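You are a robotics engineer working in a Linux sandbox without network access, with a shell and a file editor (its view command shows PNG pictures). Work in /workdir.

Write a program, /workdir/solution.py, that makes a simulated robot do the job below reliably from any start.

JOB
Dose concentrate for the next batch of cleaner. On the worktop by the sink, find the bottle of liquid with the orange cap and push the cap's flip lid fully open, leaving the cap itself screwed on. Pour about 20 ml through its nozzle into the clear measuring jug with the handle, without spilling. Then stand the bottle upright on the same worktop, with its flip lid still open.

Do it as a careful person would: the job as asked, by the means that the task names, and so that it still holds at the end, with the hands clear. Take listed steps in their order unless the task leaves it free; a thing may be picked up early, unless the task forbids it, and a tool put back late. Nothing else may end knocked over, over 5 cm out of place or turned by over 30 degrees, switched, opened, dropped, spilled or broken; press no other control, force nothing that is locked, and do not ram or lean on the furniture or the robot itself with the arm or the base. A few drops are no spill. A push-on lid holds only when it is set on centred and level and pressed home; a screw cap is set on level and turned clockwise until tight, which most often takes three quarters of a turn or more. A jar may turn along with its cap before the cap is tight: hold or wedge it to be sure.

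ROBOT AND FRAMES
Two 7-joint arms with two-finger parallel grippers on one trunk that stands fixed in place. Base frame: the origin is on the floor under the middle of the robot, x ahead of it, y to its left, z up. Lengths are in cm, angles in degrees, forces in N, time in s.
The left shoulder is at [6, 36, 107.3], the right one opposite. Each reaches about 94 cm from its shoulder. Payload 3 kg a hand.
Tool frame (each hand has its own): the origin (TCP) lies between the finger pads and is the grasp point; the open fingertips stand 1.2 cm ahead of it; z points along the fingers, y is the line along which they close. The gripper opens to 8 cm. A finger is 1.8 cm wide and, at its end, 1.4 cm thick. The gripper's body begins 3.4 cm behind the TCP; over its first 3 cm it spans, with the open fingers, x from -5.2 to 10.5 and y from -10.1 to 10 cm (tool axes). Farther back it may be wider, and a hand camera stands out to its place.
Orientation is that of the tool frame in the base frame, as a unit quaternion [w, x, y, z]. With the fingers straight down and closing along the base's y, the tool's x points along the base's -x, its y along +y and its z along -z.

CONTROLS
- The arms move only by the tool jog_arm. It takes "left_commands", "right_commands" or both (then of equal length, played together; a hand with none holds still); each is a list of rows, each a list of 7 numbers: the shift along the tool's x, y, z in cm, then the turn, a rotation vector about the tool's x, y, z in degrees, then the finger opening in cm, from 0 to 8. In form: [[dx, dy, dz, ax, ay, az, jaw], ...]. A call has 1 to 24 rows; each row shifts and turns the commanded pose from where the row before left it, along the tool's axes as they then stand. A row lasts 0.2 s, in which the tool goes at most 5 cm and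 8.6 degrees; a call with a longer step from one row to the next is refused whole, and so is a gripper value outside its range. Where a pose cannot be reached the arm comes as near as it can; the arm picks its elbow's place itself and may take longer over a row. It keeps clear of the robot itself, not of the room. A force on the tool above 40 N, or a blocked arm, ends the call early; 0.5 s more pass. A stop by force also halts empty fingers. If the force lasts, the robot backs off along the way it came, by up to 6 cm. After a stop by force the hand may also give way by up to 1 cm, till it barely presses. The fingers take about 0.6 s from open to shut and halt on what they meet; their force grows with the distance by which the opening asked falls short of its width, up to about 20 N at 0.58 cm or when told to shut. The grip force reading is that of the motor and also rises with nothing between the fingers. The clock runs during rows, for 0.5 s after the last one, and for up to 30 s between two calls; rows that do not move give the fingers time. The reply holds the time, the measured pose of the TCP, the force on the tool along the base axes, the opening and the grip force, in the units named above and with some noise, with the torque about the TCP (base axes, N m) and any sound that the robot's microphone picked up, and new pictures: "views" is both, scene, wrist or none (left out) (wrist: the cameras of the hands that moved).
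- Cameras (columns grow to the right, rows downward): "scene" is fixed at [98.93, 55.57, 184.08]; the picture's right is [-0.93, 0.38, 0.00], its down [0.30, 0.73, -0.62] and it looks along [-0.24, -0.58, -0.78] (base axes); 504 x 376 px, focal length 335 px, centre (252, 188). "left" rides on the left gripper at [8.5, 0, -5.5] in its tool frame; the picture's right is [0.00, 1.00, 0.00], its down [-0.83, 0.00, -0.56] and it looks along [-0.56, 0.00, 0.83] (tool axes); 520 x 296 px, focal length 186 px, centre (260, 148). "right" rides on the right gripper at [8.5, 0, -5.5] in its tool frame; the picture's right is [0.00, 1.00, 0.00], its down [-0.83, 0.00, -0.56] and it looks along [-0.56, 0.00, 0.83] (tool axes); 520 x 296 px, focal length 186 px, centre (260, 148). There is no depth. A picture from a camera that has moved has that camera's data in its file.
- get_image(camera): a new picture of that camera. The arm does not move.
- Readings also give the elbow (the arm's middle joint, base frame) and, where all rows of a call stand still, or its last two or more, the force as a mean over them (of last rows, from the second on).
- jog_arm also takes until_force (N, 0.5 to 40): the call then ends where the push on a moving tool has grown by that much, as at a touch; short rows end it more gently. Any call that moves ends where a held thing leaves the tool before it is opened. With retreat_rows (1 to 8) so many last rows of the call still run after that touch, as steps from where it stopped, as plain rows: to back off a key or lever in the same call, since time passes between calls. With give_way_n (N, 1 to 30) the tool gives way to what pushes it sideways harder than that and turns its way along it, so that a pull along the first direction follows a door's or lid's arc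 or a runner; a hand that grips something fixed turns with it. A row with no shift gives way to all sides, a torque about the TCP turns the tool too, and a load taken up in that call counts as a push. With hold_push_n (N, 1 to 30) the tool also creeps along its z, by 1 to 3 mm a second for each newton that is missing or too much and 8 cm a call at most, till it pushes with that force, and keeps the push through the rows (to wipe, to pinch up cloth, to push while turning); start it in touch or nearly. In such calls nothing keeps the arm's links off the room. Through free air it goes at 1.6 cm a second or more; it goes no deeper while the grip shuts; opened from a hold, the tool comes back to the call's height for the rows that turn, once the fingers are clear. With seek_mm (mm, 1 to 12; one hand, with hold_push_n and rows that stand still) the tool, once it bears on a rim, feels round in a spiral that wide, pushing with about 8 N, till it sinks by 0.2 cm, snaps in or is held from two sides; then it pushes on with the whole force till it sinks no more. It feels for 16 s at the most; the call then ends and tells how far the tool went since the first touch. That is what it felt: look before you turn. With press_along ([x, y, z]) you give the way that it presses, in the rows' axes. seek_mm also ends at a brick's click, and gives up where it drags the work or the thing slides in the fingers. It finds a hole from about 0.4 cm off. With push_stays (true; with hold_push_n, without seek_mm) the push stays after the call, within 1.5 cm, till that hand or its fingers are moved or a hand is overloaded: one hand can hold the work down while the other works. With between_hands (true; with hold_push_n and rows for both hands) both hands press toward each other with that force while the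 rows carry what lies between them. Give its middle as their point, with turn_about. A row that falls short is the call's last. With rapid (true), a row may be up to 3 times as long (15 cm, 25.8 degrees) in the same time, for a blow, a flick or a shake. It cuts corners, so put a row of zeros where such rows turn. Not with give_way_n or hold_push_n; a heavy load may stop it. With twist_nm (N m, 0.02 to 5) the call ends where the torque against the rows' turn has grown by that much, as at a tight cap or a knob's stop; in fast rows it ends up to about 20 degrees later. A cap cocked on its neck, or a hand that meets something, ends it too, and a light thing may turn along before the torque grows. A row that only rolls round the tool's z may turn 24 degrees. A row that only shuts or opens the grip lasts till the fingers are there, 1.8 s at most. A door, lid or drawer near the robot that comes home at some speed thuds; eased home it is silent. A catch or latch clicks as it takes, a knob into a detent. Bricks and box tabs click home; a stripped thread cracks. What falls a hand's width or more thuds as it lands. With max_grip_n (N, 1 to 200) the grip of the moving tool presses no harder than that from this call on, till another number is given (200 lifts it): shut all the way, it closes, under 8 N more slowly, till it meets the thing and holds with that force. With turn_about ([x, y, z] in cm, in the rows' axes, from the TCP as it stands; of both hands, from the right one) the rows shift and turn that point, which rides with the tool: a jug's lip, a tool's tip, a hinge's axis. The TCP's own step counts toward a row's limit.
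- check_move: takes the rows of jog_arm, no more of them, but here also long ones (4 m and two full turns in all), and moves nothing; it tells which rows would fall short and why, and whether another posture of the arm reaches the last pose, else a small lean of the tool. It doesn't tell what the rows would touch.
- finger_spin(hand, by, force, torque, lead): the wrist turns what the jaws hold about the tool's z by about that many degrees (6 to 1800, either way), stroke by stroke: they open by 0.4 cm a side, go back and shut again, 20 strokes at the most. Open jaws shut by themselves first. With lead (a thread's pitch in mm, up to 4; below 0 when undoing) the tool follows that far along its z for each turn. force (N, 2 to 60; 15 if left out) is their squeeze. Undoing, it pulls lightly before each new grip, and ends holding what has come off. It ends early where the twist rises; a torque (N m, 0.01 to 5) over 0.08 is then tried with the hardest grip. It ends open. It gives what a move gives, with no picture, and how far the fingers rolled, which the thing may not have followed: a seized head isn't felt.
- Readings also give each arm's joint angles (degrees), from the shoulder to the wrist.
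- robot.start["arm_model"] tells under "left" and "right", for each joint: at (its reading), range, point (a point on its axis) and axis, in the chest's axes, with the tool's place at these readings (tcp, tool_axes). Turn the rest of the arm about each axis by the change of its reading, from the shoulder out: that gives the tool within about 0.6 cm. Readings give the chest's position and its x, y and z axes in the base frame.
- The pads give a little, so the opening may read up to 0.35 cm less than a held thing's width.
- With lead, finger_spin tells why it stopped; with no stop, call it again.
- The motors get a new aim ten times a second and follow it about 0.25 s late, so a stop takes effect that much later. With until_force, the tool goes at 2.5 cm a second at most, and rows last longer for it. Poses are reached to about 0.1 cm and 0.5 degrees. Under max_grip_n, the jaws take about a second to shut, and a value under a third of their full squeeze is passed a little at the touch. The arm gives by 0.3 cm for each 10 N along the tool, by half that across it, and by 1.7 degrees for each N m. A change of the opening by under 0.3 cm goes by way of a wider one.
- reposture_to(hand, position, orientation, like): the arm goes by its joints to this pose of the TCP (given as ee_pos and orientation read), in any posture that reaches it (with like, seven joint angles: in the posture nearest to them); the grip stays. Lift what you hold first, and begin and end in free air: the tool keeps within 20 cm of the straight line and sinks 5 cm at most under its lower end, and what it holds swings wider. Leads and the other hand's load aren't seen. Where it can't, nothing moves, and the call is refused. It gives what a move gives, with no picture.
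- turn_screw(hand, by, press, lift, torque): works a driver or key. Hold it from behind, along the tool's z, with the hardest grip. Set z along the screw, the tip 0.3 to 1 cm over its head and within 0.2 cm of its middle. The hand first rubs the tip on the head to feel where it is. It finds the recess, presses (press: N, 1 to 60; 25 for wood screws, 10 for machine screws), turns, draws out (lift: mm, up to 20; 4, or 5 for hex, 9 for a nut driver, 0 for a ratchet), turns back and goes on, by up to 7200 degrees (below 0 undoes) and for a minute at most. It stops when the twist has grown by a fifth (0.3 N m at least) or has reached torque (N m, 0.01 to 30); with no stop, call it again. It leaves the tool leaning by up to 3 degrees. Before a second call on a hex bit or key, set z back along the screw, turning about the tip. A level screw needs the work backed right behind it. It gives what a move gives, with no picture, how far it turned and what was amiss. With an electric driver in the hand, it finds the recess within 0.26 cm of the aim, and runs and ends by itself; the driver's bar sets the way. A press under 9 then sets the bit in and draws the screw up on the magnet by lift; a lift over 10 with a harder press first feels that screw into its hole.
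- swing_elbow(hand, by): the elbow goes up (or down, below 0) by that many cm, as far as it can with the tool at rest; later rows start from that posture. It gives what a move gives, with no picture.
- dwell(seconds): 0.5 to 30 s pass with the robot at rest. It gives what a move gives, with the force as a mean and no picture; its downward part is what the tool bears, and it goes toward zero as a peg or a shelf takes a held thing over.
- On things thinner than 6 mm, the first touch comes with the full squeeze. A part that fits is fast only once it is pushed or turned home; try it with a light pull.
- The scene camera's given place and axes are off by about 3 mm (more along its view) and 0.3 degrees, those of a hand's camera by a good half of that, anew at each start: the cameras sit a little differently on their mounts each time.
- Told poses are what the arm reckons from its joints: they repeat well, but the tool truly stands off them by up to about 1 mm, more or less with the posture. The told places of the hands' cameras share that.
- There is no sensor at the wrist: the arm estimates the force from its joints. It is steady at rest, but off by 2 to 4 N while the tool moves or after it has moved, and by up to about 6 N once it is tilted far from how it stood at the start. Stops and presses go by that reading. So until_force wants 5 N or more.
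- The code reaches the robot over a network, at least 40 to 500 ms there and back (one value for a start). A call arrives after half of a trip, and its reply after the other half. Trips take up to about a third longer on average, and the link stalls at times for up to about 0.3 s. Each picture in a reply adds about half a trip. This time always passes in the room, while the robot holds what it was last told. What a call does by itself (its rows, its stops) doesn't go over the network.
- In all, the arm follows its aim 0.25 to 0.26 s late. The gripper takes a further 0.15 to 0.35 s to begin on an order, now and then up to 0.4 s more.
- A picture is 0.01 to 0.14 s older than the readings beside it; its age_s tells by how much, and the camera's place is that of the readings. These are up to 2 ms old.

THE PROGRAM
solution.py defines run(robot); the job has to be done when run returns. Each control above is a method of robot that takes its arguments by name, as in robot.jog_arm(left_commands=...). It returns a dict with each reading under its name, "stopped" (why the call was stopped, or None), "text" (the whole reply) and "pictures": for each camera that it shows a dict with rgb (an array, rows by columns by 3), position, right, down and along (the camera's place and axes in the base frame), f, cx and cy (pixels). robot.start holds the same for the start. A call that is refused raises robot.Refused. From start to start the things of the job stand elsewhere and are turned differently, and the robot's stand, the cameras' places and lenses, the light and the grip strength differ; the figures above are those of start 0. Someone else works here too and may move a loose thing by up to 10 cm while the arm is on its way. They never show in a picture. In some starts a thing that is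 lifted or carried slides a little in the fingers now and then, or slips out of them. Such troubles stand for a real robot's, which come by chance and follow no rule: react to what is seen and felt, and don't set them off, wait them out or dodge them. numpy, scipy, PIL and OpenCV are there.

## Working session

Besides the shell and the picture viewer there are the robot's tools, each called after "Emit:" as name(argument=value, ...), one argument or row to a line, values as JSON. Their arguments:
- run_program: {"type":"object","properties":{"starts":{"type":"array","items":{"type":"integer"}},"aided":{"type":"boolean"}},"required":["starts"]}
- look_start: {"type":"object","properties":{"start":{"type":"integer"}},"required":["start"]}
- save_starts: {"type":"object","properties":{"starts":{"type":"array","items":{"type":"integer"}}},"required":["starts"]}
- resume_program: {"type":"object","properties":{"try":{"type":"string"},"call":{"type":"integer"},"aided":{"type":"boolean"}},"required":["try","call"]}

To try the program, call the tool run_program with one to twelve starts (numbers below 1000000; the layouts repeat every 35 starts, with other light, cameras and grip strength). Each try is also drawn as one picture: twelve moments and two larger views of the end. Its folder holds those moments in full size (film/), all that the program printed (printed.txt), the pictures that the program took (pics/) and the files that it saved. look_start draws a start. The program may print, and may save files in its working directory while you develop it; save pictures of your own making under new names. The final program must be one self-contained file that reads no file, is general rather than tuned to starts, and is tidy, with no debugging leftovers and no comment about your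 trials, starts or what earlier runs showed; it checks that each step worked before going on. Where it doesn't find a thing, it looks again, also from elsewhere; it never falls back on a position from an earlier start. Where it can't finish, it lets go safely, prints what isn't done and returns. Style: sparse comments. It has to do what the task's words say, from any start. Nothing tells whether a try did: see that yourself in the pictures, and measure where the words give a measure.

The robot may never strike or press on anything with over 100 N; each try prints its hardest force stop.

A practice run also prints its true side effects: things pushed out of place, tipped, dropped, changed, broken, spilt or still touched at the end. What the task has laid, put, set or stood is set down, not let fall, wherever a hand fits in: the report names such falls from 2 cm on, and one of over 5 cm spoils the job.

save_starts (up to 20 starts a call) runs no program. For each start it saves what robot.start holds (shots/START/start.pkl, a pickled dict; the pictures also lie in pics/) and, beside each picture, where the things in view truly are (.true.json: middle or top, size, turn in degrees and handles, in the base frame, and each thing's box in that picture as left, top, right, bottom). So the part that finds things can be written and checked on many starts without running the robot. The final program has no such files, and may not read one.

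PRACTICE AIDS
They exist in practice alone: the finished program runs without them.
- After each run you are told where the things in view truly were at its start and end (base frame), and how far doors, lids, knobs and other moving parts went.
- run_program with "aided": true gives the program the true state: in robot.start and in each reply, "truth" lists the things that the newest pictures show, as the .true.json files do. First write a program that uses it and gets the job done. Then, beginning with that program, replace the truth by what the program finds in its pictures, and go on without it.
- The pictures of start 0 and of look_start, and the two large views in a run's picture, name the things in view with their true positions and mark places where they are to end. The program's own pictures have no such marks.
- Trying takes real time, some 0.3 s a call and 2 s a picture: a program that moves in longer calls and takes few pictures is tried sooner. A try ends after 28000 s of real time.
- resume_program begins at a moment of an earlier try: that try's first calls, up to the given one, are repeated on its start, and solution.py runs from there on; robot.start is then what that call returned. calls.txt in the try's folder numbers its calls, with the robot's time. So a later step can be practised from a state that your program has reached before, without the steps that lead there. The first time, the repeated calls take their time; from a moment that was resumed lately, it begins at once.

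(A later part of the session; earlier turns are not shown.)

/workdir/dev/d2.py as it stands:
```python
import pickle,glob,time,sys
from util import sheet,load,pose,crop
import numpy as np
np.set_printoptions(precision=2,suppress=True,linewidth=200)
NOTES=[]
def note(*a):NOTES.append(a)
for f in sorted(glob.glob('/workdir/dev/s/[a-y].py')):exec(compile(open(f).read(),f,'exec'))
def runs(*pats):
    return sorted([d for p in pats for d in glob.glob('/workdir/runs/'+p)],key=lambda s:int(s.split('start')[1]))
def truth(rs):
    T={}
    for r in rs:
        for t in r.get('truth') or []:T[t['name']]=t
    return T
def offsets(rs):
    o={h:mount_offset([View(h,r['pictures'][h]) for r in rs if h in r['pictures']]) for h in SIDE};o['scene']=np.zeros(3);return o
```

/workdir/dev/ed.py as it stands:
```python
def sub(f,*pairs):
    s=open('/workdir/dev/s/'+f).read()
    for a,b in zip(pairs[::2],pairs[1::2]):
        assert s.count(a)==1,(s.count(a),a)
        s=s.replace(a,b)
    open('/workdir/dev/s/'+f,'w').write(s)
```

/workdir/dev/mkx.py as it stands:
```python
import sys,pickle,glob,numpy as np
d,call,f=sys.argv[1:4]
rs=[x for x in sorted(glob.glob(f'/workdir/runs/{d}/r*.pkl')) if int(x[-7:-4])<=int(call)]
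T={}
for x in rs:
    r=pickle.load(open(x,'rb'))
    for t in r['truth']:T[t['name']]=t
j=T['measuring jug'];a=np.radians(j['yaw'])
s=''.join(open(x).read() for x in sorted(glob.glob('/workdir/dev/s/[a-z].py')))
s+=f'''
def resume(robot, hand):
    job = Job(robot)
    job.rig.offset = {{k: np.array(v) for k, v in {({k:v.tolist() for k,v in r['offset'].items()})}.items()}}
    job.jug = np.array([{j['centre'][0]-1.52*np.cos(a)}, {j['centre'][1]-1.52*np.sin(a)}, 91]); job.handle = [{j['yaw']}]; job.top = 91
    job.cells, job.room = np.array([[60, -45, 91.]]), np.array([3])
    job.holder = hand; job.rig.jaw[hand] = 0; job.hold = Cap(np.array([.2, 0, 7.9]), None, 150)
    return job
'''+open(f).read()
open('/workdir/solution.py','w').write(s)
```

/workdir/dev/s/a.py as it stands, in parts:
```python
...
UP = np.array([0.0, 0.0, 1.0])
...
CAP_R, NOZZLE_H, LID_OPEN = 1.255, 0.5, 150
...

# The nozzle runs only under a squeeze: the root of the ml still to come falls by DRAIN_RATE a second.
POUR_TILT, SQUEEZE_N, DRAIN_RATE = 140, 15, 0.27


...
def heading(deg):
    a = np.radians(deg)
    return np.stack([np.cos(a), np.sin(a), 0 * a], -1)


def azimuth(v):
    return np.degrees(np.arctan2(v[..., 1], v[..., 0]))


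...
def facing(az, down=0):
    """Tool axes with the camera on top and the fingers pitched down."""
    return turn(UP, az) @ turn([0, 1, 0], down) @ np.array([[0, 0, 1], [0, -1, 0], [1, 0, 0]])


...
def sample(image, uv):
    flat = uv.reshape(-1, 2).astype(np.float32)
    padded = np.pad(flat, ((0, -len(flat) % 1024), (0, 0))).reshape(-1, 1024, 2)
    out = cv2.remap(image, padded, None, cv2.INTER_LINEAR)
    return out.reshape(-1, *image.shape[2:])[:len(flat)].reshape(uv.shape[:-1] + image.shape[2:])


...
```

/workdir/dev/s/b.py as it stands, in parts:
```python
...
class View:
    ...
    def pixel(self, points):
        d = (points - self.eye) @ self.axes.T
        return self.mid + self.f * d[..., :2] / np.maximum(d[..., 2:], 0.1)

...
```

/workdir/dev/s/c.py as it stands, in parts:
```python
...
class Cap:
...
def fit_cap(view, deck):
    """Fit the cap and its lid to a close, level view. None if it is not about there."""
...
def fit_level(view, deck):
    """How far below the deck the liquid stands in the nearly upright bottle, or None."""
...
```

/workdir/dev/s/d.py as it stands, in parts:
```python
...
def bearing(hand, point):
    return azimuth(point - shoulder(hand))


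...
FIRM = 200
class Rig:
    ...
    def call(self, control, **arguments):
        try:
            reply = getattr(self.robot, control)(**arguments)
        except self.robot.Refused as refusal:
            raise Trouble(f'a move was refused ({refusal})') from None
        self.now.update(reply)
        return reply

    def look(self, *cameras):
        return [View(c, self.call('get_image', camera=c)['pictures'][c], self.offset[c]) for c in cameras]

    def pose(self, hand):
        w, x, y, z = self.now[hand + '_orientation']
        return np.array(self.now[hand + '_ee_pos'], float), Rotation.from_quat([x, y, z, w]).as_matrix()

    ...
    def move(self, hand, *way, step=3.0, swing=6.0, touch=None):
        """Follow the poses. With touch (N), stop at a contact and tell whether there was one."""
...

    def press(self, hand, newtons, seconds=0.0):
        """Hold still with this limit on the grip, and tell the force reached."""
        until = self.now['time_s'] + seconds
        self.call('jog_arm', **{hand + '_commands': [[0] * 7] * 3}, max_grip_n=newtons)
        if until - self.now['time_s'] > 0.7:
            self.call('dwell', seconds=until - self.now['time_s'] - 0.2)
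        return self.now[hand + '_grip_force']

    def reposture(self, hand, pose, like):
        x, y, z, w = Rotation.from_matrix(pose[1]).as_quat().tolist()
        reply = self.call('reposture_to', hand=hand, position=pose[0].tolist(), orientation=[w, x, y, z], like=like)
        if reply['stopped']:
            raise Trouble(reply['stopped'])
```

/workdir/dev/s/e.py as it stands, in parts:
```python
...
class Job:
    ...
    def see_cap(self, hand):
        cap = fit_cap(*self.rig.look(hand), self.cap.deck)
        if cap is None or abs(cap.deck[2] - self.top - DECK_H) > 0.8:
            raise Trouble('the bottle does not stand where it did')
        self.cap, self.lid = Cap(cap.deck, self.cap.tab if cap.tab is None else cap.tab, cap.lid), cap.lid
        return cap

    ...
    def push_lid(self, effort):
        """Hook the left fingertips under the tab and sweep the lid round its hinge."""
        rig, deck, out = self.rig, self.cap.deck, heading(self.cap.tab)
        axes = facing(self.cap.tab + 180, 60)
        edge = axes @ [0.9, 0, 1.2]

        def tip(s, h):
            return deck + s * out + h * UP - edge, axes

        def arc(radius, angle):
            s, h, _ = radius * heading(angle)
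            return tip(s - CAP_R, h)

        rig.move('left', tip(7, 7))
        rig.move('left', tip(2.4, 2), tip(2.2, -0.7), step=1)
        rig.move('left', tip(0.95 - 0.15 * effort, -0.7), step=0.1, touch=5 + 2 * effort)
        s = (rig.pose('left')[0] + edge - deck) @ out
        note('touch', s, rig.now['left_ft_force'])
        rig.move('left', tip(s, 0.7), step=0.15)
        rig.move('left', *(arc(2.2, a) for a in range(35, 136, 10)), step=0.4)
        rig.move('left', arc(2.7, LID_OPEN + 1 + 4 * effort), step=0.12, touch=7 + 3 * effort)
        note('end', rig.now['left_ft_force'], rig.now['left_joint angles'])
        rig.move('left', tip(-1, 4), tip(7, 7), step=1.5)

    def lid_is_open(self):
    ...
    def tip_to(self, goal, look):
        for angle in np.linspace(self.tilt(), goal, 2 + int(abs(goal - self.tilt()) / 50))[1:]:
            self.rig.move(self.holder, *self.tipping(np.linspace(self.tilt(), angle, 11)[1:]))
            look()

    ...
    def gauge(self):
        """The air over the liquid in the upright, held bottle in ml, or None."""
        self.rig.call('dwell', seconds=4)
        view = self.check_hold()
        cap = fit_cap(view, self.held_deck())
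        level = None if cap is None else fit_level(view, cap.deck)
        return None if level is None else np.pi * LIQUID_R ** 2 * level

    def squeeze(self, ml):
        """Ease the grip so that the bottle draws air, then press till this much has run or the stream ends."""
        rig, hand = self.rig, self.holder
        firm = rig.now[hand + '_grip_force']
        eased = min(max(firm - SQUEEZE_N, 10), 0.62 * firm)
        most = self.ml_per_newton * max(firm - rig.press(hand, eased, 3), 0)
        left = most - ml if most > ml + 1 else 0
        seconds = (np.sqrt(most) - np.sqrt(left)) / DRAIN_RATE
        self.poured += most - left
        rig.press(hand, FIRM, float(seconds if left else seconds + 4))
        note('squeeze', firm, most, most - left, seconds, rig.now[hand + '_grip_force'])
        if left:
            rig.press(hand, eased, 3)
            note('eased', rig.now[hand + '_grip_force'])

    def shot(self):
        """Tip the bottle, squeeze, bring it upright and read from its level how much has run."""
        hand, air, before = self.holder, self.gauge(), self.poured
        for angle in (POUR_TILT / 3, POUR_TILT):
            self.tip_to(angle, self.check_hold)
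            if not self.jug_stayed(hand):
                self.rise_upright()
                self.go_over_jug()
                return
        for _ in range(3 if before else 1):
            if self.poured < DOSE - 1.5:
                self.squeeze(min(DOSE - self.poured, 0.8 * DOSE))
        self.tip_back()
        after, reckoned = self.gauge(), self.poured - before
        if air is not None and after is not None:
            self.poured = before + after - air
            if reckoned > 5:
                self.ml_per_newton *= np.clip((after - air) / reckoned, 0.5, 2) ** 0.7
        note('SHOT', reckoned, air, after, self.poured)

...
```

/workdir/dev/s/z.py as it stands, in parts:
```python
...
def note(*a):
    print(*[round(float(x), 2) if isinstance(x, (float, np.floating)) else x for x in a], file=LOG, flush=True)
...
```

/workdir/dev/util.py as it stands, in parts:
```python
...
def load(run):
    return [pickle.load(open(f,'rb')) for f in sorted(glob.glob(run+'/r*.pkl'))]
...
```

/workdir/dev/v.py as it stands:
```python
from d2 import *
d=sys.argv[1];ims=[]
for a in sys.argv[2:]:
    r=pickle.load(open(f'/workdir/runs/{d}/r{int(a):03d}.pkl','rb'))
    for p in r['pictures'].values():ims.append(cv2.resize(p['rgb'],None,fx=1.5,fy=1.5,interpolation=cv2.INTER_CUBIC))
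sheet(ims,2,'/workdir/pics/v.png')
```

```bash
cd /workdir/dev && cat > dose.py <<'E'
"""independent check of the dose: standing bottle, open fingers, before and after, far edge only and free fit"""
from d2 import *
def far(view,deck):
    rim=3.12*heading(azimuth(deck-view.eye)+np.linspace(-50,50,60));h=np.arange(5,10,.005)
    m=deck-h[:,None]*UP
    a,b=(sample(view.red,view.pixel(m[:,None]+k*rim)) for k in(.98,1.02))
    return h[(a-b).mean(1).argmax()]
for d in runs(*sys.argv[1:]):
    L=open(d+'/log.txt').read();T={};C=[]
    for f in sorted(glob.glob(d+'/r*.pkl')):
        r=pickle.load(open(f,'rb'));T.update(truth([r]))
        for c,p in r['pictures'].items():
            if 'orange cap' not in T or c=='scene' or r[c+'_width']<7:continue
            v=View(c,p,r['offset'][c]);deck=np.array(T['orange cap']['centre'])+.5*UP
            if 9<np.linalg.norm(v.eye-deck)<12 and v.eye[2]-deck[2]<3:C.append((f,v,deck))
    print(d[-11:],end=' ');o=[]
    for f,v,deck in (C[0],C[-1]):
        cap=fit_cap(v,deck);o.append([far(v,cap.deck),fit_level(v,cap.deck)])
    print(np.ravel(o),np.diff(o,axis=0)*np.pi*3.12**2)
E
python dose.py '018*' 017_start0 017_start1; grep -h "^level" ../runs/018_start*/log.txt
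cat > x4.py <<'E'
def run(robot):
    hand = 'left'
    job = resume(robot, hand); rig = job.rig
    b = bearing(hand, job.jug)
    job.aim = b - 40, b - 90
    job.tip_to(0, lambda: 0)
    a = job.gauge()
    for T in (0, 2.5, 4, 6.5, 0, 20):
        job.tip_to(140, lambda: 0)
        e = rig.press(hand, 25, 3); t = rig.now['time_s']
        f = rig.press(hand, FIRM, T); t = rig.now['time_s'] - t
        e2 = rig.press(hand, 25, 3)
        job.tip_to(45, lambda: 0); rig.press(hand, FIRM); job.tip_to(0, lambda: 0)
        n = job.gauge()
        print(T, round(t, 1), e, f, e2, round(n - a, 2)); a = n
E
python mkx.py 013_start9 126 x4.py
```

```text
/017_start0 [7.02 7.04 7.64 7.68] [[18.96 19.74]]
/017_start1 [7.01 7.04 7.48 7.56] [[14.22 15.93]]
/018_start3 [6.99 7.02 7.76 7.85] [[23.55 25.26]]
/018_start4 [7.02 7.01 7.58 7.59] [[17.13 17.89]]
/018_start6 [7.02 7.05 7.71 7.74] [[21.1  20.95]]
/018_start8 [7.01 7.04 7.71 7.74] [[21.25 21.56]]
018_start11 [7.02 7.03 7.73 7.82] [[21.71 24.06]]
018_start13 [7.01 7.02 7.57 7.64] [[17.28 18.99]]
level [-0.03 -0.01 -7.  ] 5.18
level [ 0.09  0.11 -7.58] 4.74
level [ 0.08  0.09 -7.57] 4.92
level [ 0.06  0.12 -7.76] 4.4
level [ 0.09  0.   -7.  ] 4.24
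level [ 0.04  0.03 -7.62] 4.25
level [ 0.02  0.04 -7.  ] 5.63
level [-0.    0.04 -7.45] 5.02
level [-0.02  0.03 -7.45] 4.87
level [ 0.    0.1  -7.81] 4.48
level [-0.02 -0.01 -6.99] 5.2
level [ 0.08  0.05 -7.59] 4.68
level [ 0.01  0.02 -6.99] 5.46
level [ 0.01  0.02 -7.47] 4.95
level [ 0.01  0.02 -7.47] 4.88
level [-0.    0.04 -7.72] 4.84
level [ 0.07 -0.01 -7.  ] 5.35
level [ 0.1   0.02 -7.41] 4.99
level [ 0.1   0.02 -7.4 ] 5.13
level [ 0.36 -0.38 -7.71] 4.87
```

Emit:
resume_program(
  try="013_start9",
  call=126,
)

```text
start 9: the program ran to its end; ended at 504 s after 93 calls; force stops 0; side effects: concentrate bottle is still touched; picture: runs/019_start9/film.png
truly, at the start (base frame, cm): flip lid of the concentrate bottle middle [83.3, -11.9, 107.3], turned to -0.0 degrees (shut 0.0, open 150.0); concentrate bottle middle [83.3, -11.9, 98.8], turned -78.0 degrees; measuring jug middle [88.4, 18.3, 98.2], turned -180.0 degrees; right sink unit worktop top [90.8, -9.2, 91.0], turned -90.0 degrees
truly, at the end (base frame, cm): flip lid of the concentrate bottle middle [91.5, 23.8, 126.5], turned to 150.0 degrees (shut 0.0, open 150.0); concentrate bottle middle [90.6, 21.3, 118.2], turned -20.0 degrees; measuring jug middle [88.4, 18.3, 98.2], turned -180.0 degrees; right sink unit worktop top [90.8, -9.2, 91.0], turned -90.0 degrees; orange cap middle [90.6, 21.3, 125.7], turned -20.0 degrees; tap spout middle [107.0, 53.0, 118.2], turned to 0.0 degrees (shut 0.0, open 60.0); batch pad middle [77.0, -26.0, 91.4], turned -90.0 degrees; stirring paddle middle [99.2, -12.0, 100.1], turned 0.0 degrees; steel pot middle [99.2, -10.0, 96.5], turned 0.0 degrees; flip lid of the empty stock bottle middle [115.2, -8.0, 107.3], turned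 to -0.0 degrees (shut 0.0, open 150.0); white cap middle [115.2, -8.0, 106.3], turned -70.0 degrees; empty stock bottle middle [115.2, -8.0, 98.8], turned -70.0 degrees
truly, parts that move: flip lid of the concentrate bottle turns from 0 (shut) to 150 (open) degrees: -0 at the start, -0 to 150 on the way, 150 at the end; tap spout turns from 0 (shut) to 60 (open) degrees: 0 at the start, 0 to 0 on the way, 0 at the end; tap lever turns from 0 (shut) to 40 (open) degrees: 0 at the start, 0 to 0 on the way, 0 at the end; flip lid of the empty stock bottle turns from 0 (shut) to 150 (open) degrees: -0 at the start, -0 to -0 on the way, -0 at the end
0 1.4 26.7 42.2 26.4 3.84
2.5 3.1 26.4 42.2 26.7 7.64
4 4.6 26.5 42.3 26.5 8.56
6.5 7.0 27.0 41.9 26.7 11.62
0 1.4 26.4 42.6 26.7 3.67
20 20.6 25.9 41.9 26.7 15.29
```

```bash
cd /workdir/dev && python - <<'E'
from ed import sub
sub('a.py','''# The nozzle runs only under a squeeze: the root of the ml still to come falls by DRAIN_RATE a second.
POUR_TILT, SQUEEZE_N, DRAIN_RATE = 140, 15, 0.27
''','''# The nozzle runs only under a squeeze, and the stream dies away with this time constant (s).
POUR_TILT, SQUEEZE_N, FLOW_TIME = 140, 14, 4.6
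''')
s=open('s/d.py').read()
a,b=s.index('    def press('),s.index('    def reposture(')
open('s/d.py','w').write(s[:a]+'''    def press(self, hand, newtons):
        """Set the limit on the grip, and tell the force reached."""
        return self.call('jog_arm', **{hand + '_commands': [[0] * 7] * 3}, max_grip_n=newtons)[hand + '_grip_force']

    def wait(self, seconds):
        if seconds >= 0.5:
            self.call('dwell', seconds=float(seconds))

'''+s[b:])
s=open('s/e.py').read()
a,b=s.index("        firm = rig.now[hand + '_grip_force']"),s.index('    def shot(')
open('s/e.py','w').write(s[:a]+'''        firm = rig.now[hand + '_grip_force']
        limit = min(max(firm - SQUEEZE_N, 10), 0.65 * firm)
        eased = rig.press(hand, limit)
        rig.wait(1.5)
        begun = rig.now['time_s']
        most = self.ml_per_newton * max(rig.press(hand, FIRM) - eased, 0.1)
        share = ml / most if most > ml + 1 else 0.98
        self.poured += share * most
        rig.wait(begun - FLOW_TIME * np.log(1 - share) - rig.now['time_s'] - 0.7)
        note('squeeze', firm, eased, rig.now[hand + '_grip_force'], most, share, -FLOW_TIME * np.log(1 - share), rig.now['time_s'] - begun)
        if most > ml + 1:
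            rig.press(hand, limit)
            rig.wait(1.5)

'''+s[b:])
sub('e.py',"self.rig.call('dwell', seconds=4)","self.rig.wait(4)",
'''        rig.move('left', tip(0.95 - 0.15 * effort, -0.7), step=0.1, touch=5 + 2 * effort)
        s = (rig.pose('left')[0] + edge - deck) @ out
        note('touch', s, rig.now['left_ft_force'])
        rig.move('left', tip(s, 0.7), step=0.15)
        rig.move('left', *(arc(2.2, a) for a in range(35, 136, 10)), step=0.4)
        rig.move('left', arc(2.7, LID_OPEN + 1 + 4 * effort), step=0.12, touch=7 + 3 * effort)
        note('end', rig.now['left_ft_force'], rig.now['left_joint angles'])
        rig.move('left', tip(-1, 4), tip(7, 7), step=1.5)
''','''        gave_way = rig.move('left', tip(0.95, -0.7), step=0.1, touch=6)
        s = (rig.pose('left')[0] + edge - deck) @ out
        note('touch', s, rig.now['left_ft_force'])
        s -= 0.12 * gave_way + 0.07 * effort  # the tab barely stands out: keep the tips against the cap
        rig.move('left', tip(s, -0.5), tip(s - 0.05, 0.2), tip(s - 0.25, 0.8), step=0.15)
        if self.see_cap('right').lid > 10:
            rig.move('left', *(arc(2.2, a) for a in range(35, 136, 10)), step=0.4)
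            rig.move('left', arc(2.7, LID_OPEN + 1 + 4 * effort), step=0.12, touch=7 + 3 * effort)
        note('end', rig.now['left_ft_force'], rig.now['left_joint angles'])
        rig.move('left', (rig.pose('left')[0] + 3 * UP + 2 * out, axes), tip(7, 7), step=1.5)
''')
E
cat > x5.py <<'E'
def run(robot):
    job = resume(robot, 'right'); rig = job.rig; rig.jaw['left'] = 0
    job.cap = Cap(np.array([72.79, -8.58, 106.77]), 141.17, 0); job.top = 90.9
    deck, out = job.cap.deck, heading(job.cap.tab)
    axes = facing(job.cap.tab + 180, 60)
    edge = axes @ [0.9, 0, 1.2]
    def tip(s, h):
        return deck + s * out + h * UP - edge, axes
    def see():
        v, _ = rig.look('right', 'left'); p = rig.pose('left')[0] + edge - deck
        print(round(p @ out, 2), round(p[2], 2), rig.now['left_ft_force'], fit_cap(v, deck))
    g = rig.move('left', tip(0.95, -0.7), step=0.1, touch=5); print(g)
    s = (rig.pose('left')[0] + edge - deck) @ out - .12 * g
    see()
    rig.move('left', tip(s, -0.5), tip(s - 0.05, 0.2), step=.15); see()
    s = (rig.pose('left')[0] + edge - deck) @ out
    rig.move('left', tip(s - 0.2, 0.8), step=0.15); see()
E
python mkx.py 018_start4 100 x5.py
```

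```text
(no output)
```

Emit:
resume_program(
  try="018_start4",
  call=100,
  aided=true,
)

```text
start 4: the program ran to its end; ended at 188 s after 9 calls; force stops 0; side effects: concentrate bottle is still touched; picture: runs/020_start4/film.png
truly, at the start (base frame, cm): flip lid of the concentrate bottle middle [89.3, -17.4, 107.3], turned to -0.0 degrees (shut 0.0, open 150.0); concentrate bottle middle [89.3, -17.4, 98.8], turned 38.0 degrees; measuring jug middle [87.2, -0.9, 98.2], turned -3.0 degrees; right sink unit worktop top [95.8, -14.2, 91.0], turned -90.0 degrees
truly, at the end (base frame, cm): flip lid of the concentrate bottle middle [73.1, -8.9, 107.8], turned to 27.1 degrees (shut 0.0, open 150.0); concentrate bottle middle [72.8, -8.7, 98.8], turned -127.0 degrees; measuring jug middle [87.2, -0.9, 98.2], turned -3.0 degrees; right sink unit worktop top [95.8, -14.2, 91.0], turned -90.0 degrees; orange cap middle [72.8, -8.7, 106.3], turned -127.0 degrees; batch pad middle [82.0, -31.0, 91.4], turned -90.0 degrees; stirring paddle middle [106.1, -17.0, 100.1], turned 0.0 degrees; steel pot middle [106.1, -15.0, 96.5], turned 0.0 degrees; ink pad middle [103.0, -35.0, 91.8], turned -90.0 degrees
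truly, parts that move: flip lid of the concentrate bottle turns from 0 (shut) to 150 (open) degrees: -0 at the start, -0 to 27.1 on the way, 27.1 at the end; flip lid of the empty stock bottle turns from 0 (shut) to 150 (open) degrees: -0 at the start, -0 to -0 on the way, -0 at the end; top right sink unit drawer slides from 0 (shut) to 475 (open) mm: 0 at the start, 0 to 0 on the way, 0 at the end; second right sink unit drawer slides from 0 (shut) to 475 (open) mm: 0 at the start, 0 to 0 on the way, 0 at the end
True
1.13 -0.75 [-0.8, 1.0, -0.3] Cap(deck=array([ 72.92,  -8.71, 106.78]), tab=np.float64(141.0373642939935), lid=np.float64(-0.45519885899528667))
1.03 0.06 [-1.1, 1.6, -4.3] Cap(deck=array([ 73.  ,  -8.82, 106.79]), tab=np.float64(-174.1059602931913), lid=np.float64(2.8849520486081386))
0.77 0.98 [-0.5, 0.9, 0.1] Cap(deck=array([ 72.91,  -8.71, 106.78]), tab=np.float64(142.52364865578426), lid=np.float64(27.186699882966273))
```

```bash
cd /workdir/dev && cut -c1-120 ../runs/020_start4/log.txt; python v.py 020_start4 2 3 5 6 8 9
```

```text
   # stopped in row 13 (left hand): the force on the tool changed by as much as was asked; the commanded pose now lies o
  > 1 179.1 jog_ l [ 70.9  -7.  106.6] q [  26   28    9   90   -2   32 -185] el 131 F [-0.8, 1.0, -0.3] w 0.0
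   T lid -0.0
   T measuring jug [87.2, -0.9, 98.2] yaw -3.0 tilt 0
   T orange cap [72.8, -8.7, 106.3] tab 143.0 tilt 0
   T steel pot [106.1, -15.0, 96.5] yaw 0.0 tilt 0
cap [ 72.92  -8.71 106.78 141.04  -0.46] 18.08 0.24 True
  > 4 182.9 jog_ l [ 70.9  -7.1 107.4] q [  26   28    9   89   -2   34 -185] el 131 F [-1.1, 1.6, -4.3] w 0.0
   T lid 1.6
   T orange cap [72.9, -8.8, 106.3] tab 143.0 tilt 1
   T lid 1.7
cap [ 73.    -8.82 106.79 185.89   2.88] 14.28 0.24 True
  > 7 186.7 jog_ l [ 71.1  -7.3 108.3] q [  26   28    9   88   -2   34 -185] el 131 F [-0.5, 0.9, 0.1] w 0.0
   T lid 27.1
   T orange cap [72.8, -8.7, 106.3] tab 143.0 tilt 0
cap [ 72.91  -8.71 106.78 142.52  27.19] 167.74 0.2 True
```

View /workdir/pics/v.png

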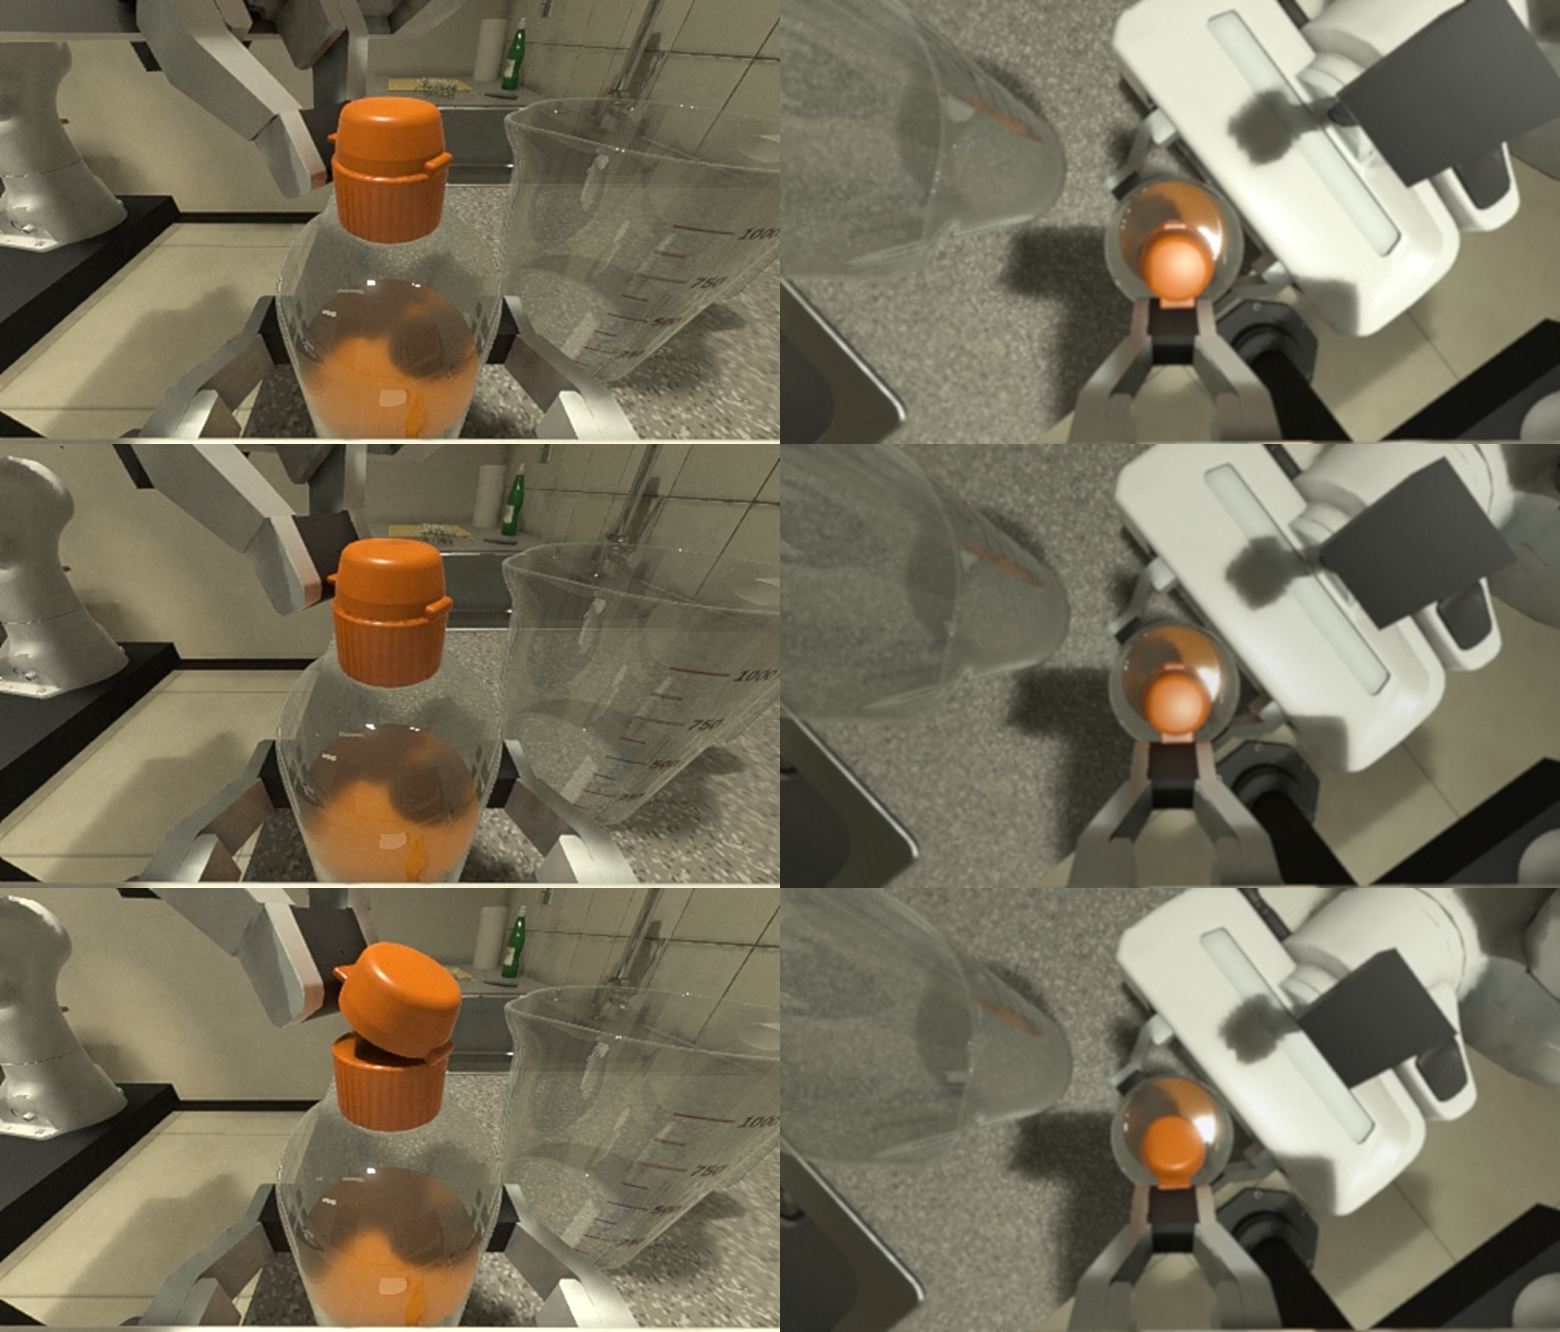

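```bash
cd /workdir/dev; cat mk.sh; wc -l s/*.py; cat s/a.py s/b.py
```

```text
cat /workdir/dev/s/[a-z].py > /workdir/solution.py; python -m py_compile /workdir/solution.py
   85 s/a.py
  214 s/b.py
   77 s/c.py
  106 s/d.py
  522 s/e.py
   30 s/z.py
 1034 total
"""Open the orange flip lid, dose 20 ml into the measuring jug and stand the bottle up again."""
import copy
from dataclasses import dataclass
from functools import cached_property

import cv2
import numpy as np
from scipy.optimize import least_squares
from scipy.spatial.transform import Rotation

DOSE = 20.0
UP = np.array([0.0, 0.0, 1.0])
SIDE = {'right': 1, 'left': -1}
OTHER = {'right': 'left', 'left': 'right'}

# Sizes in cm. The bottle is located by its deck: the top of the cap, level with the hinge.
BOTTLE_R, LIQUID_R, DECK_H = 3.2, 3.12, 15.8
HIGH_GRIP, LOW_GRIP = 6.3, 7.9  # below the deck: for seeing the lid, for carrying
CAP_R, NOZZLE_H, LID_OPEN = 1.255, 0.5, 150
JUG, POT = (4.86, 5.85, 14.45), (3.37, 3.8, 10.9)  # foot radius, rim radius, height
LOW_CARRY, HIGH_CARRY = 2.5, JUG[2] + 4

# The nozzle runs only under a squeeze, and the stream dies away with this time constant (s).
POUR_TILT, SQUEEZE_N, FLOW_TIME = 140, 14, 4.6


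class Trouble(Exception):
    """A step did not work out."""


def unit(v):
    v = np.asarray(v, float)
    return v / np.linalg.norm(v, axis=-1, keepdims=True)


def heading(deg):
    a = np.radians(deg)
    return np.stack([np.cos(a), np.sin(a), 0 * a], -1)


def azimuth(v):
    return np.degrees(np.arctan2(v[..., 1], v[..., 0]))


def apart(a, b):
    return np.linalg.norm((a - b)[..., :2], axis=-1)


def wrap(deg):
    return (deg + 180) % 360 - 180


def turn(axis, deg):
    return Rotation.from_rotvec(unit(axis) * np.radians(deg)).as_matrix()


def facing(az, down=0):
    """Tool axes with the camera on top and the fingers pitched down."""
    return turn(UP, az) @ turn([0, 1, 0], down) @ np.array([[0, 0, 1], [0, -1, 0], [1, 0, 0]])


def ring(r, z=0.0, n=36):
    return r * heading(np.arange(n) * 360 / n) + z * UP


def lattice(step, n, dims=2):
    g = np.mgrid[(slice(-n, n + 1),) * dims].reshape(dims, -1).T * step
    return np.pad(g, ((0, 0), (0, 3 - dims)))


def sample(image, uv):
    flat = uv.reshape(-1, 2).astype(np.float32)
    padded = np.pad(flat, ((0, -len(flat) % 1024), (0, 0))).reshape(-1, 1024, 2)
    out = cv2.remap(image, padded, None, cv2.INTER_LINEAR)
    return out.reshape(-1, *image.shape[2:])[:len(flat)].reshape(uv.shape[:-1] + image.shape[2:])


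def blur(image, sigma):
    return cv2.GaussianBlur(image, (0, 0), sigma)


def gradient(image):
    return np.dstack([cv2.Scharr(image, cv2.CV_32F, 1, 0), cv2.Scharr(image, cv2.CV_32F, 0, 1)])


# ---------------------------------------------------------------- seeing

CAMERA_AT = np.array([8.5, 0, -5.5])
CAMERA_AXES = np.array([[0, 1, 0], [-0.826, 0, -0.563], [-0.563, 0, 0.826]])


class View:
    def __init__(self, camera, picture, offset=(0, 0, 0)):
        self.camera, self.offset = camera, np.asarray(offset)
        self.rgb = np.asarray(picture['rgb'], np.float32)
        self.axes = np.array([picture['right'], picture['down'], picture['along']], float)
        self.eye = np.array(picture['position'], float) + self.offset @ self.axes
        self.f = picture['f']
        self.mid = np.array([picture['cx'], picture['cy']]) - 0.5

    def in_hand(self):
        """The same view from a hand that stands level at the origin, pointing along x."""
        view = copy.copy(self)
        view.axes = CAMERA_AXES @ facing(0).T
        view.eye = facing(0) @ CAMERA_AT + self.offset @ view.axes
        return view

    def pixel(self, points):
        d = (points - self.eye) @ self.axes.T
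        return self.mid + self.f * d[..., :2] / np.maximum(d[..., 2:], 0.1)

    def ray(self, uv):
        return unit(np.append((uv - self.mid) / self.f, 1) @ self.axes)

    @cached_property
    def grey(self):
        return np.log(self.rgb.mean(2) + 20)

    @cached_property
    def clear(self):
        """1 where the open fingers do not hide the scene."""
        mask = np.ones(self.rgb.shape[:2], np.float32)
        finger = np.array([(66, 46), (104, 46), (190, 125), (215, 150), (125, 150), (88, 102), (66, 90)])
        for s in (-1, 1) if self.camera in SIDE else ():
            cv2.fillPoly(mask, [(finger * [s, 1] * self.f / 186.4 + self.mid).astype(np.int32)], 0)
        return mask

    @cached_property
    def balanced(self):
        c = blur(self.rgb, 0.7) + 4
        dull = c[c[..., 0] < 1.3 * c[..., 1]]
        return c / np.median(dull / dull[:, 1:2], axis=0)

    @cached_property
    def orange(self):
        r, g, b = self.balanced.transpose(2, 0, 1)
        return np.clip(np.minimum(r - b, 4 * np.minimum(r - g, g - b)) / (r + 8), 0, 1)

    @cached_property
    def red(self):
        return self.balanced[..., 0] - self.balanced[..., 1:].mean(2)

    @cached_property
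    def edges(self):
        gx, gy = gradient(blur(self.grey, 0.8)).transpose(2, 0, 1)
        t = blur(np.dstack([gx * gx - gy * gy, 2 * gx * gy, gx * gx + gy * gy]), 1.1)
        e = t[..., :2] / (t[..., 2:] + 1.5 * np.median(t[..., 2]))
        return (e - blur(e, 8)) * self.clear[..., None]

    def outline(self, point):
        """Subpixel outline of the reddish patch at this point."""
        mask = (self.red > 0.2 * (self.balanced[..., 0] + 4)).astype(np.uint8)
        found, _ = cv2.findContours(mask, cv2.RETR_EXTERNAL, cv2.CHAIN_APPROX_NONE)
        uv = self.pixel(point).tolist()
        found = [c for c in found if len(c) > 40 and cv2.pointPolygonTest(c, uv, False) > 0]
        if not found:
            return np.zeros((0, 2))
        line = found[0][:, 0].astype(float)
        inward = (np.roll(line, -2, 0) - np.roll(line, 2, 0))[:, ::-1] * [1, -1]
        inward, steps = unit(inward + 1e-6), np.arange(-3, 3.6, 0.5)
        slope = np.diff(sample(self.red, line[:, None] + steps[:, None] * inward[:, None]))
        weight = np.maximum(slope - 0.5 * slope.max(1, keepdims=True), 1e-6)
        edge = line + inward * (weight @ (steps[1:] - 0.25) / weight.sum(1))[:, None]
        return edge[(np.abs(line - self.mid) < self.mid - 3).all(1)]

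    def runs_along(self, points, tangents):
        """How well the picture's edges follow these bits of curve."""
        uv = self.pixel(points)
        d = self.pixel(points + 0.05 * tangents) - uv
        e, du, dv = sample(self.edges, uv), d[..., 0], d[..., 1]
        return (e[..., 0] * (dv * dv - du * du) - e[..., 1] * 2 * du * dv) / (du * du + dv * dv + 1e-12)


def mount_offset(views):
    """Where a hand camera really sits, in its own axes, from the outline of the open finger pads."""
    pad = np.array([(1.01, 3.9, .91), (1.01, 4.82, .91), (1.01, 4.78, -.52), (-.79, 4.79, -.52), (-.79, 4, -.52)])
    pad = (pad - CAMERA_AT) @ CAMERA_AXES.T
    t = np.linspace(0.15, 0.85, 8)[:, None, None]
    points = pad[:-1] * (1 - t) + pad[1:] * t
    outward = unit(np.diff(pad[:, :2] / pad[:, 2:], axis=0))[:, ::-1] * [1, -1]
    slope = gradient(blur(np.mean([v.grey for v in views], axis=0), 0.8))
    best = np.zeros(3)
    for step in (0.06, 0.012):
        offsets, score = best + lattice(step, 8, 3), 0
        for s in (-1, 1):
            d = points * [s, 1, 1] - offsets[:, None, None]
            uv = views[0].mid + views[0].f * d[..., :2] / d[..., 2:]
            score = score + (sample(slope, uv) * outward * [s, 1]).sum((1, 2, 3))
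        best = offsets[score.argmax()]
    return best


def bottle_score(views, decks):
    """An orange knob over a wider column of orange liquid."""
    rim = np.radians(np.linspace(-20, 200, 6))
    probes = [(r * np.cos(a), r * np.sin(a), -0.3, w / 6) for a in rim for r, w in ((1, 0.7), (1.9, -0.6))]
    probes += [(x, -0.8, -0.3, 0.15) for x in (-0.5, 0.5)]
    probes += [(s * x, 0, z, w) for s in (-1, 1) for z in (-7, -10) for x, w in ((2.2, 0.25), (4.2, -0.25))]
    probes, total = np.array(probes), 0
    for view in views:
        ray = unit(decks - view.eye)
        across = unit(np.cross(ray, UP))
        basis = np.stack([across, np.cross(across, ray), UP + 0 * ray], 1)
        total = total + sample(view.orange, view.pixel(decks[:, None] + probes[:, :3] @ basis)) @ probes[:, 3]
    return total / len(views)


def find_bottle(views):
    """The deck of the upright bottle, or None."""
    guesses = []
    for view in views:
        _, _, stats, middles = cv2.connectedComponentsWithStats((view.orange > 0.62).astype(np.uint8))
        for i in np.argsort(-stats[1:, cv2.CC_STAT_AREA])[:12] + 1:
            guesses.append(view.eye + np.arange(5, 150, 0.4)[:, None] * view.ray(middles[i]) + 0.3 * UP)
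    if not guesses:
        return None
    decks = np.concatenate(guesses)
    for step in (0.3, 0.1, 0):
        score = bottle_score(views, decks)
        decks = decks[score.argmax()] + lattice(step, 6, 3)
    note('bottle', decks[0], score.max())
    return decks[0] if score.max() > 0.45 else None


def vessel_score(views, feet, shape):
    r0, r1, h = shape
    feet, t, total = feet[:, None], np.linspace(0.05, 0.95, 10)[:, None], 0
    for view in views:
        for r, z, n, weight in ((r1, h, 48, 1), (r0, 0.2, 24, 0.4)):
            total = total + weight * view.runs_along(feet + ring(r, z, n), np.cross(UP, ring(1, 0, n))).mean(1)
        d = view.eye - feet
        cos = (r0 + (r1 - r0) * d[..., 2] / h) / apart(view.eye, feet)
        for s in (-1, 1):
            out = heading(azimuth(d) + s * np.degrees(np.arccos(np.minimum(cos, 1))))
            wall = (r1 - r0) * out + h * UP
            total = total + 0.3 * view.runs_along(feet + r0 * out + t * wall, wall / h).mean(1) * (cos[:, 0] < 1)
    return total / len(views)


def find_vessel(views, shape, around, reach, margin=1.15):
    """The middle of the foot of a round vessel on the worktop, or None."""
    feet = around + lattice(0.4, int(reach / 0.4))
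    score = np.concatenate([vessel_score(views, part, shape) for part in np.array_split(feet, 16)])
    best = feet[score.argmax()]
    rival = score[apart(feet, best) > 2].max()
    feet = best + lattice(0.1, 4)
    score = vessel_score(views, feet, shape)
    note('vessel', feet[score.argmax()], score.max(), rival)
    return feet[score.argmax()] if score.max() > max(0.22, margin * rival) else None


def handle_directions(views, foot):
    """Every direction in which the jug's handle may point."""
    directions = np.arange(0, 360, 3.0)
    out = heading(directions)[:, None, None]
    across = np.cross(UP, out)
    bar = foot + 9.5 * out + np.linspace(4, 11.5, 12)[:, None] * UP
    arm = foot + np.linspace(6.5, 8.7, 6)[:, None] * out + 13.3 * UP
    total = 0
    for view in views:
        for points, along, weight in ((bar, UP, 1), (arm, out, 0.6)):
            aside = unit(np.cross(points - view.eye, along)) * np.array([-.7, -.45, .45, .7])[:, None, None]
            total = total + weight * view.runs_along(points + aside, along).mean((1, 2))
    note('handle', directions[total.argmax()], total.max() / len(views))
    return directions[total > 0.7 * total.max()]


def bare_worktop(views, around, reach=40, step=0.2):
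    """Points of the worktop and their distance to anything that is not its bare, speckled surface."""
    def texture(view, cells):
        uv = view.pixel(cells)
        g = sample(view.grey, uv)
        return blur(g, 0.7) - blur(g, 2), sample(view.clear, uv)

    def agreement(cells):
        maps, out = [texture(v, cells) for v in views], []
        for i, (a, seen_a) in enumerate(maps):
            for j, (b, seen_b) in enumerate(maps[:i]):
                if views[i].camera == views[j].camera:
                    ga, gb = gradient(a), gradient(b)
                    xx, yy = blur(ga * gb, 5).transpose(2, 0, 1)
                    xy = blur((ga * gb[..., ::-1]).sum(2), 5)
                    energy = np.sqrt(blur((ga * ga).sum(2), 5) * blur((gb * gb).sum(2), 5)) + 1e-9
                    out.append((xx + yy - np.hypot(xx - yy, xy)) / energy * (blur(seen_a * seen_b, 3) > 0.9))
        return np.array(out)

    def grid(n):
        return around + lattice(step, n).reshape(2 * n + 1, -1, 3)

    heights = np.arange(-0.9, 1, 0.15)
    fit = [(np.maximum(agreement(grid(90) + dz * UP), 0) ** 2).mean() for dz in heights]
    cells = grid(int(reach / step)) + heights[np.argmax(fit)] * UP
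    match = np.max([agreement(cells + dz * UP).max(0) for dz in (-0.15, 0, 0.15)], axis=0)
    bare = cv2.morphologyEx((match > 0.25).astype(np.uint8), cv2.MORPH_CLOSE, np.ones((9, 9)))
    room = cv2.distanceTransform(np.pad(bare, 1), cv2.DIST_L2, 5)[1:-1, 1:-1] * step
    bare_worktop.dbg = match, bare
    return cells[::5, ::5].reshape(-1, 3), room[::5, ::5].ravel()
```

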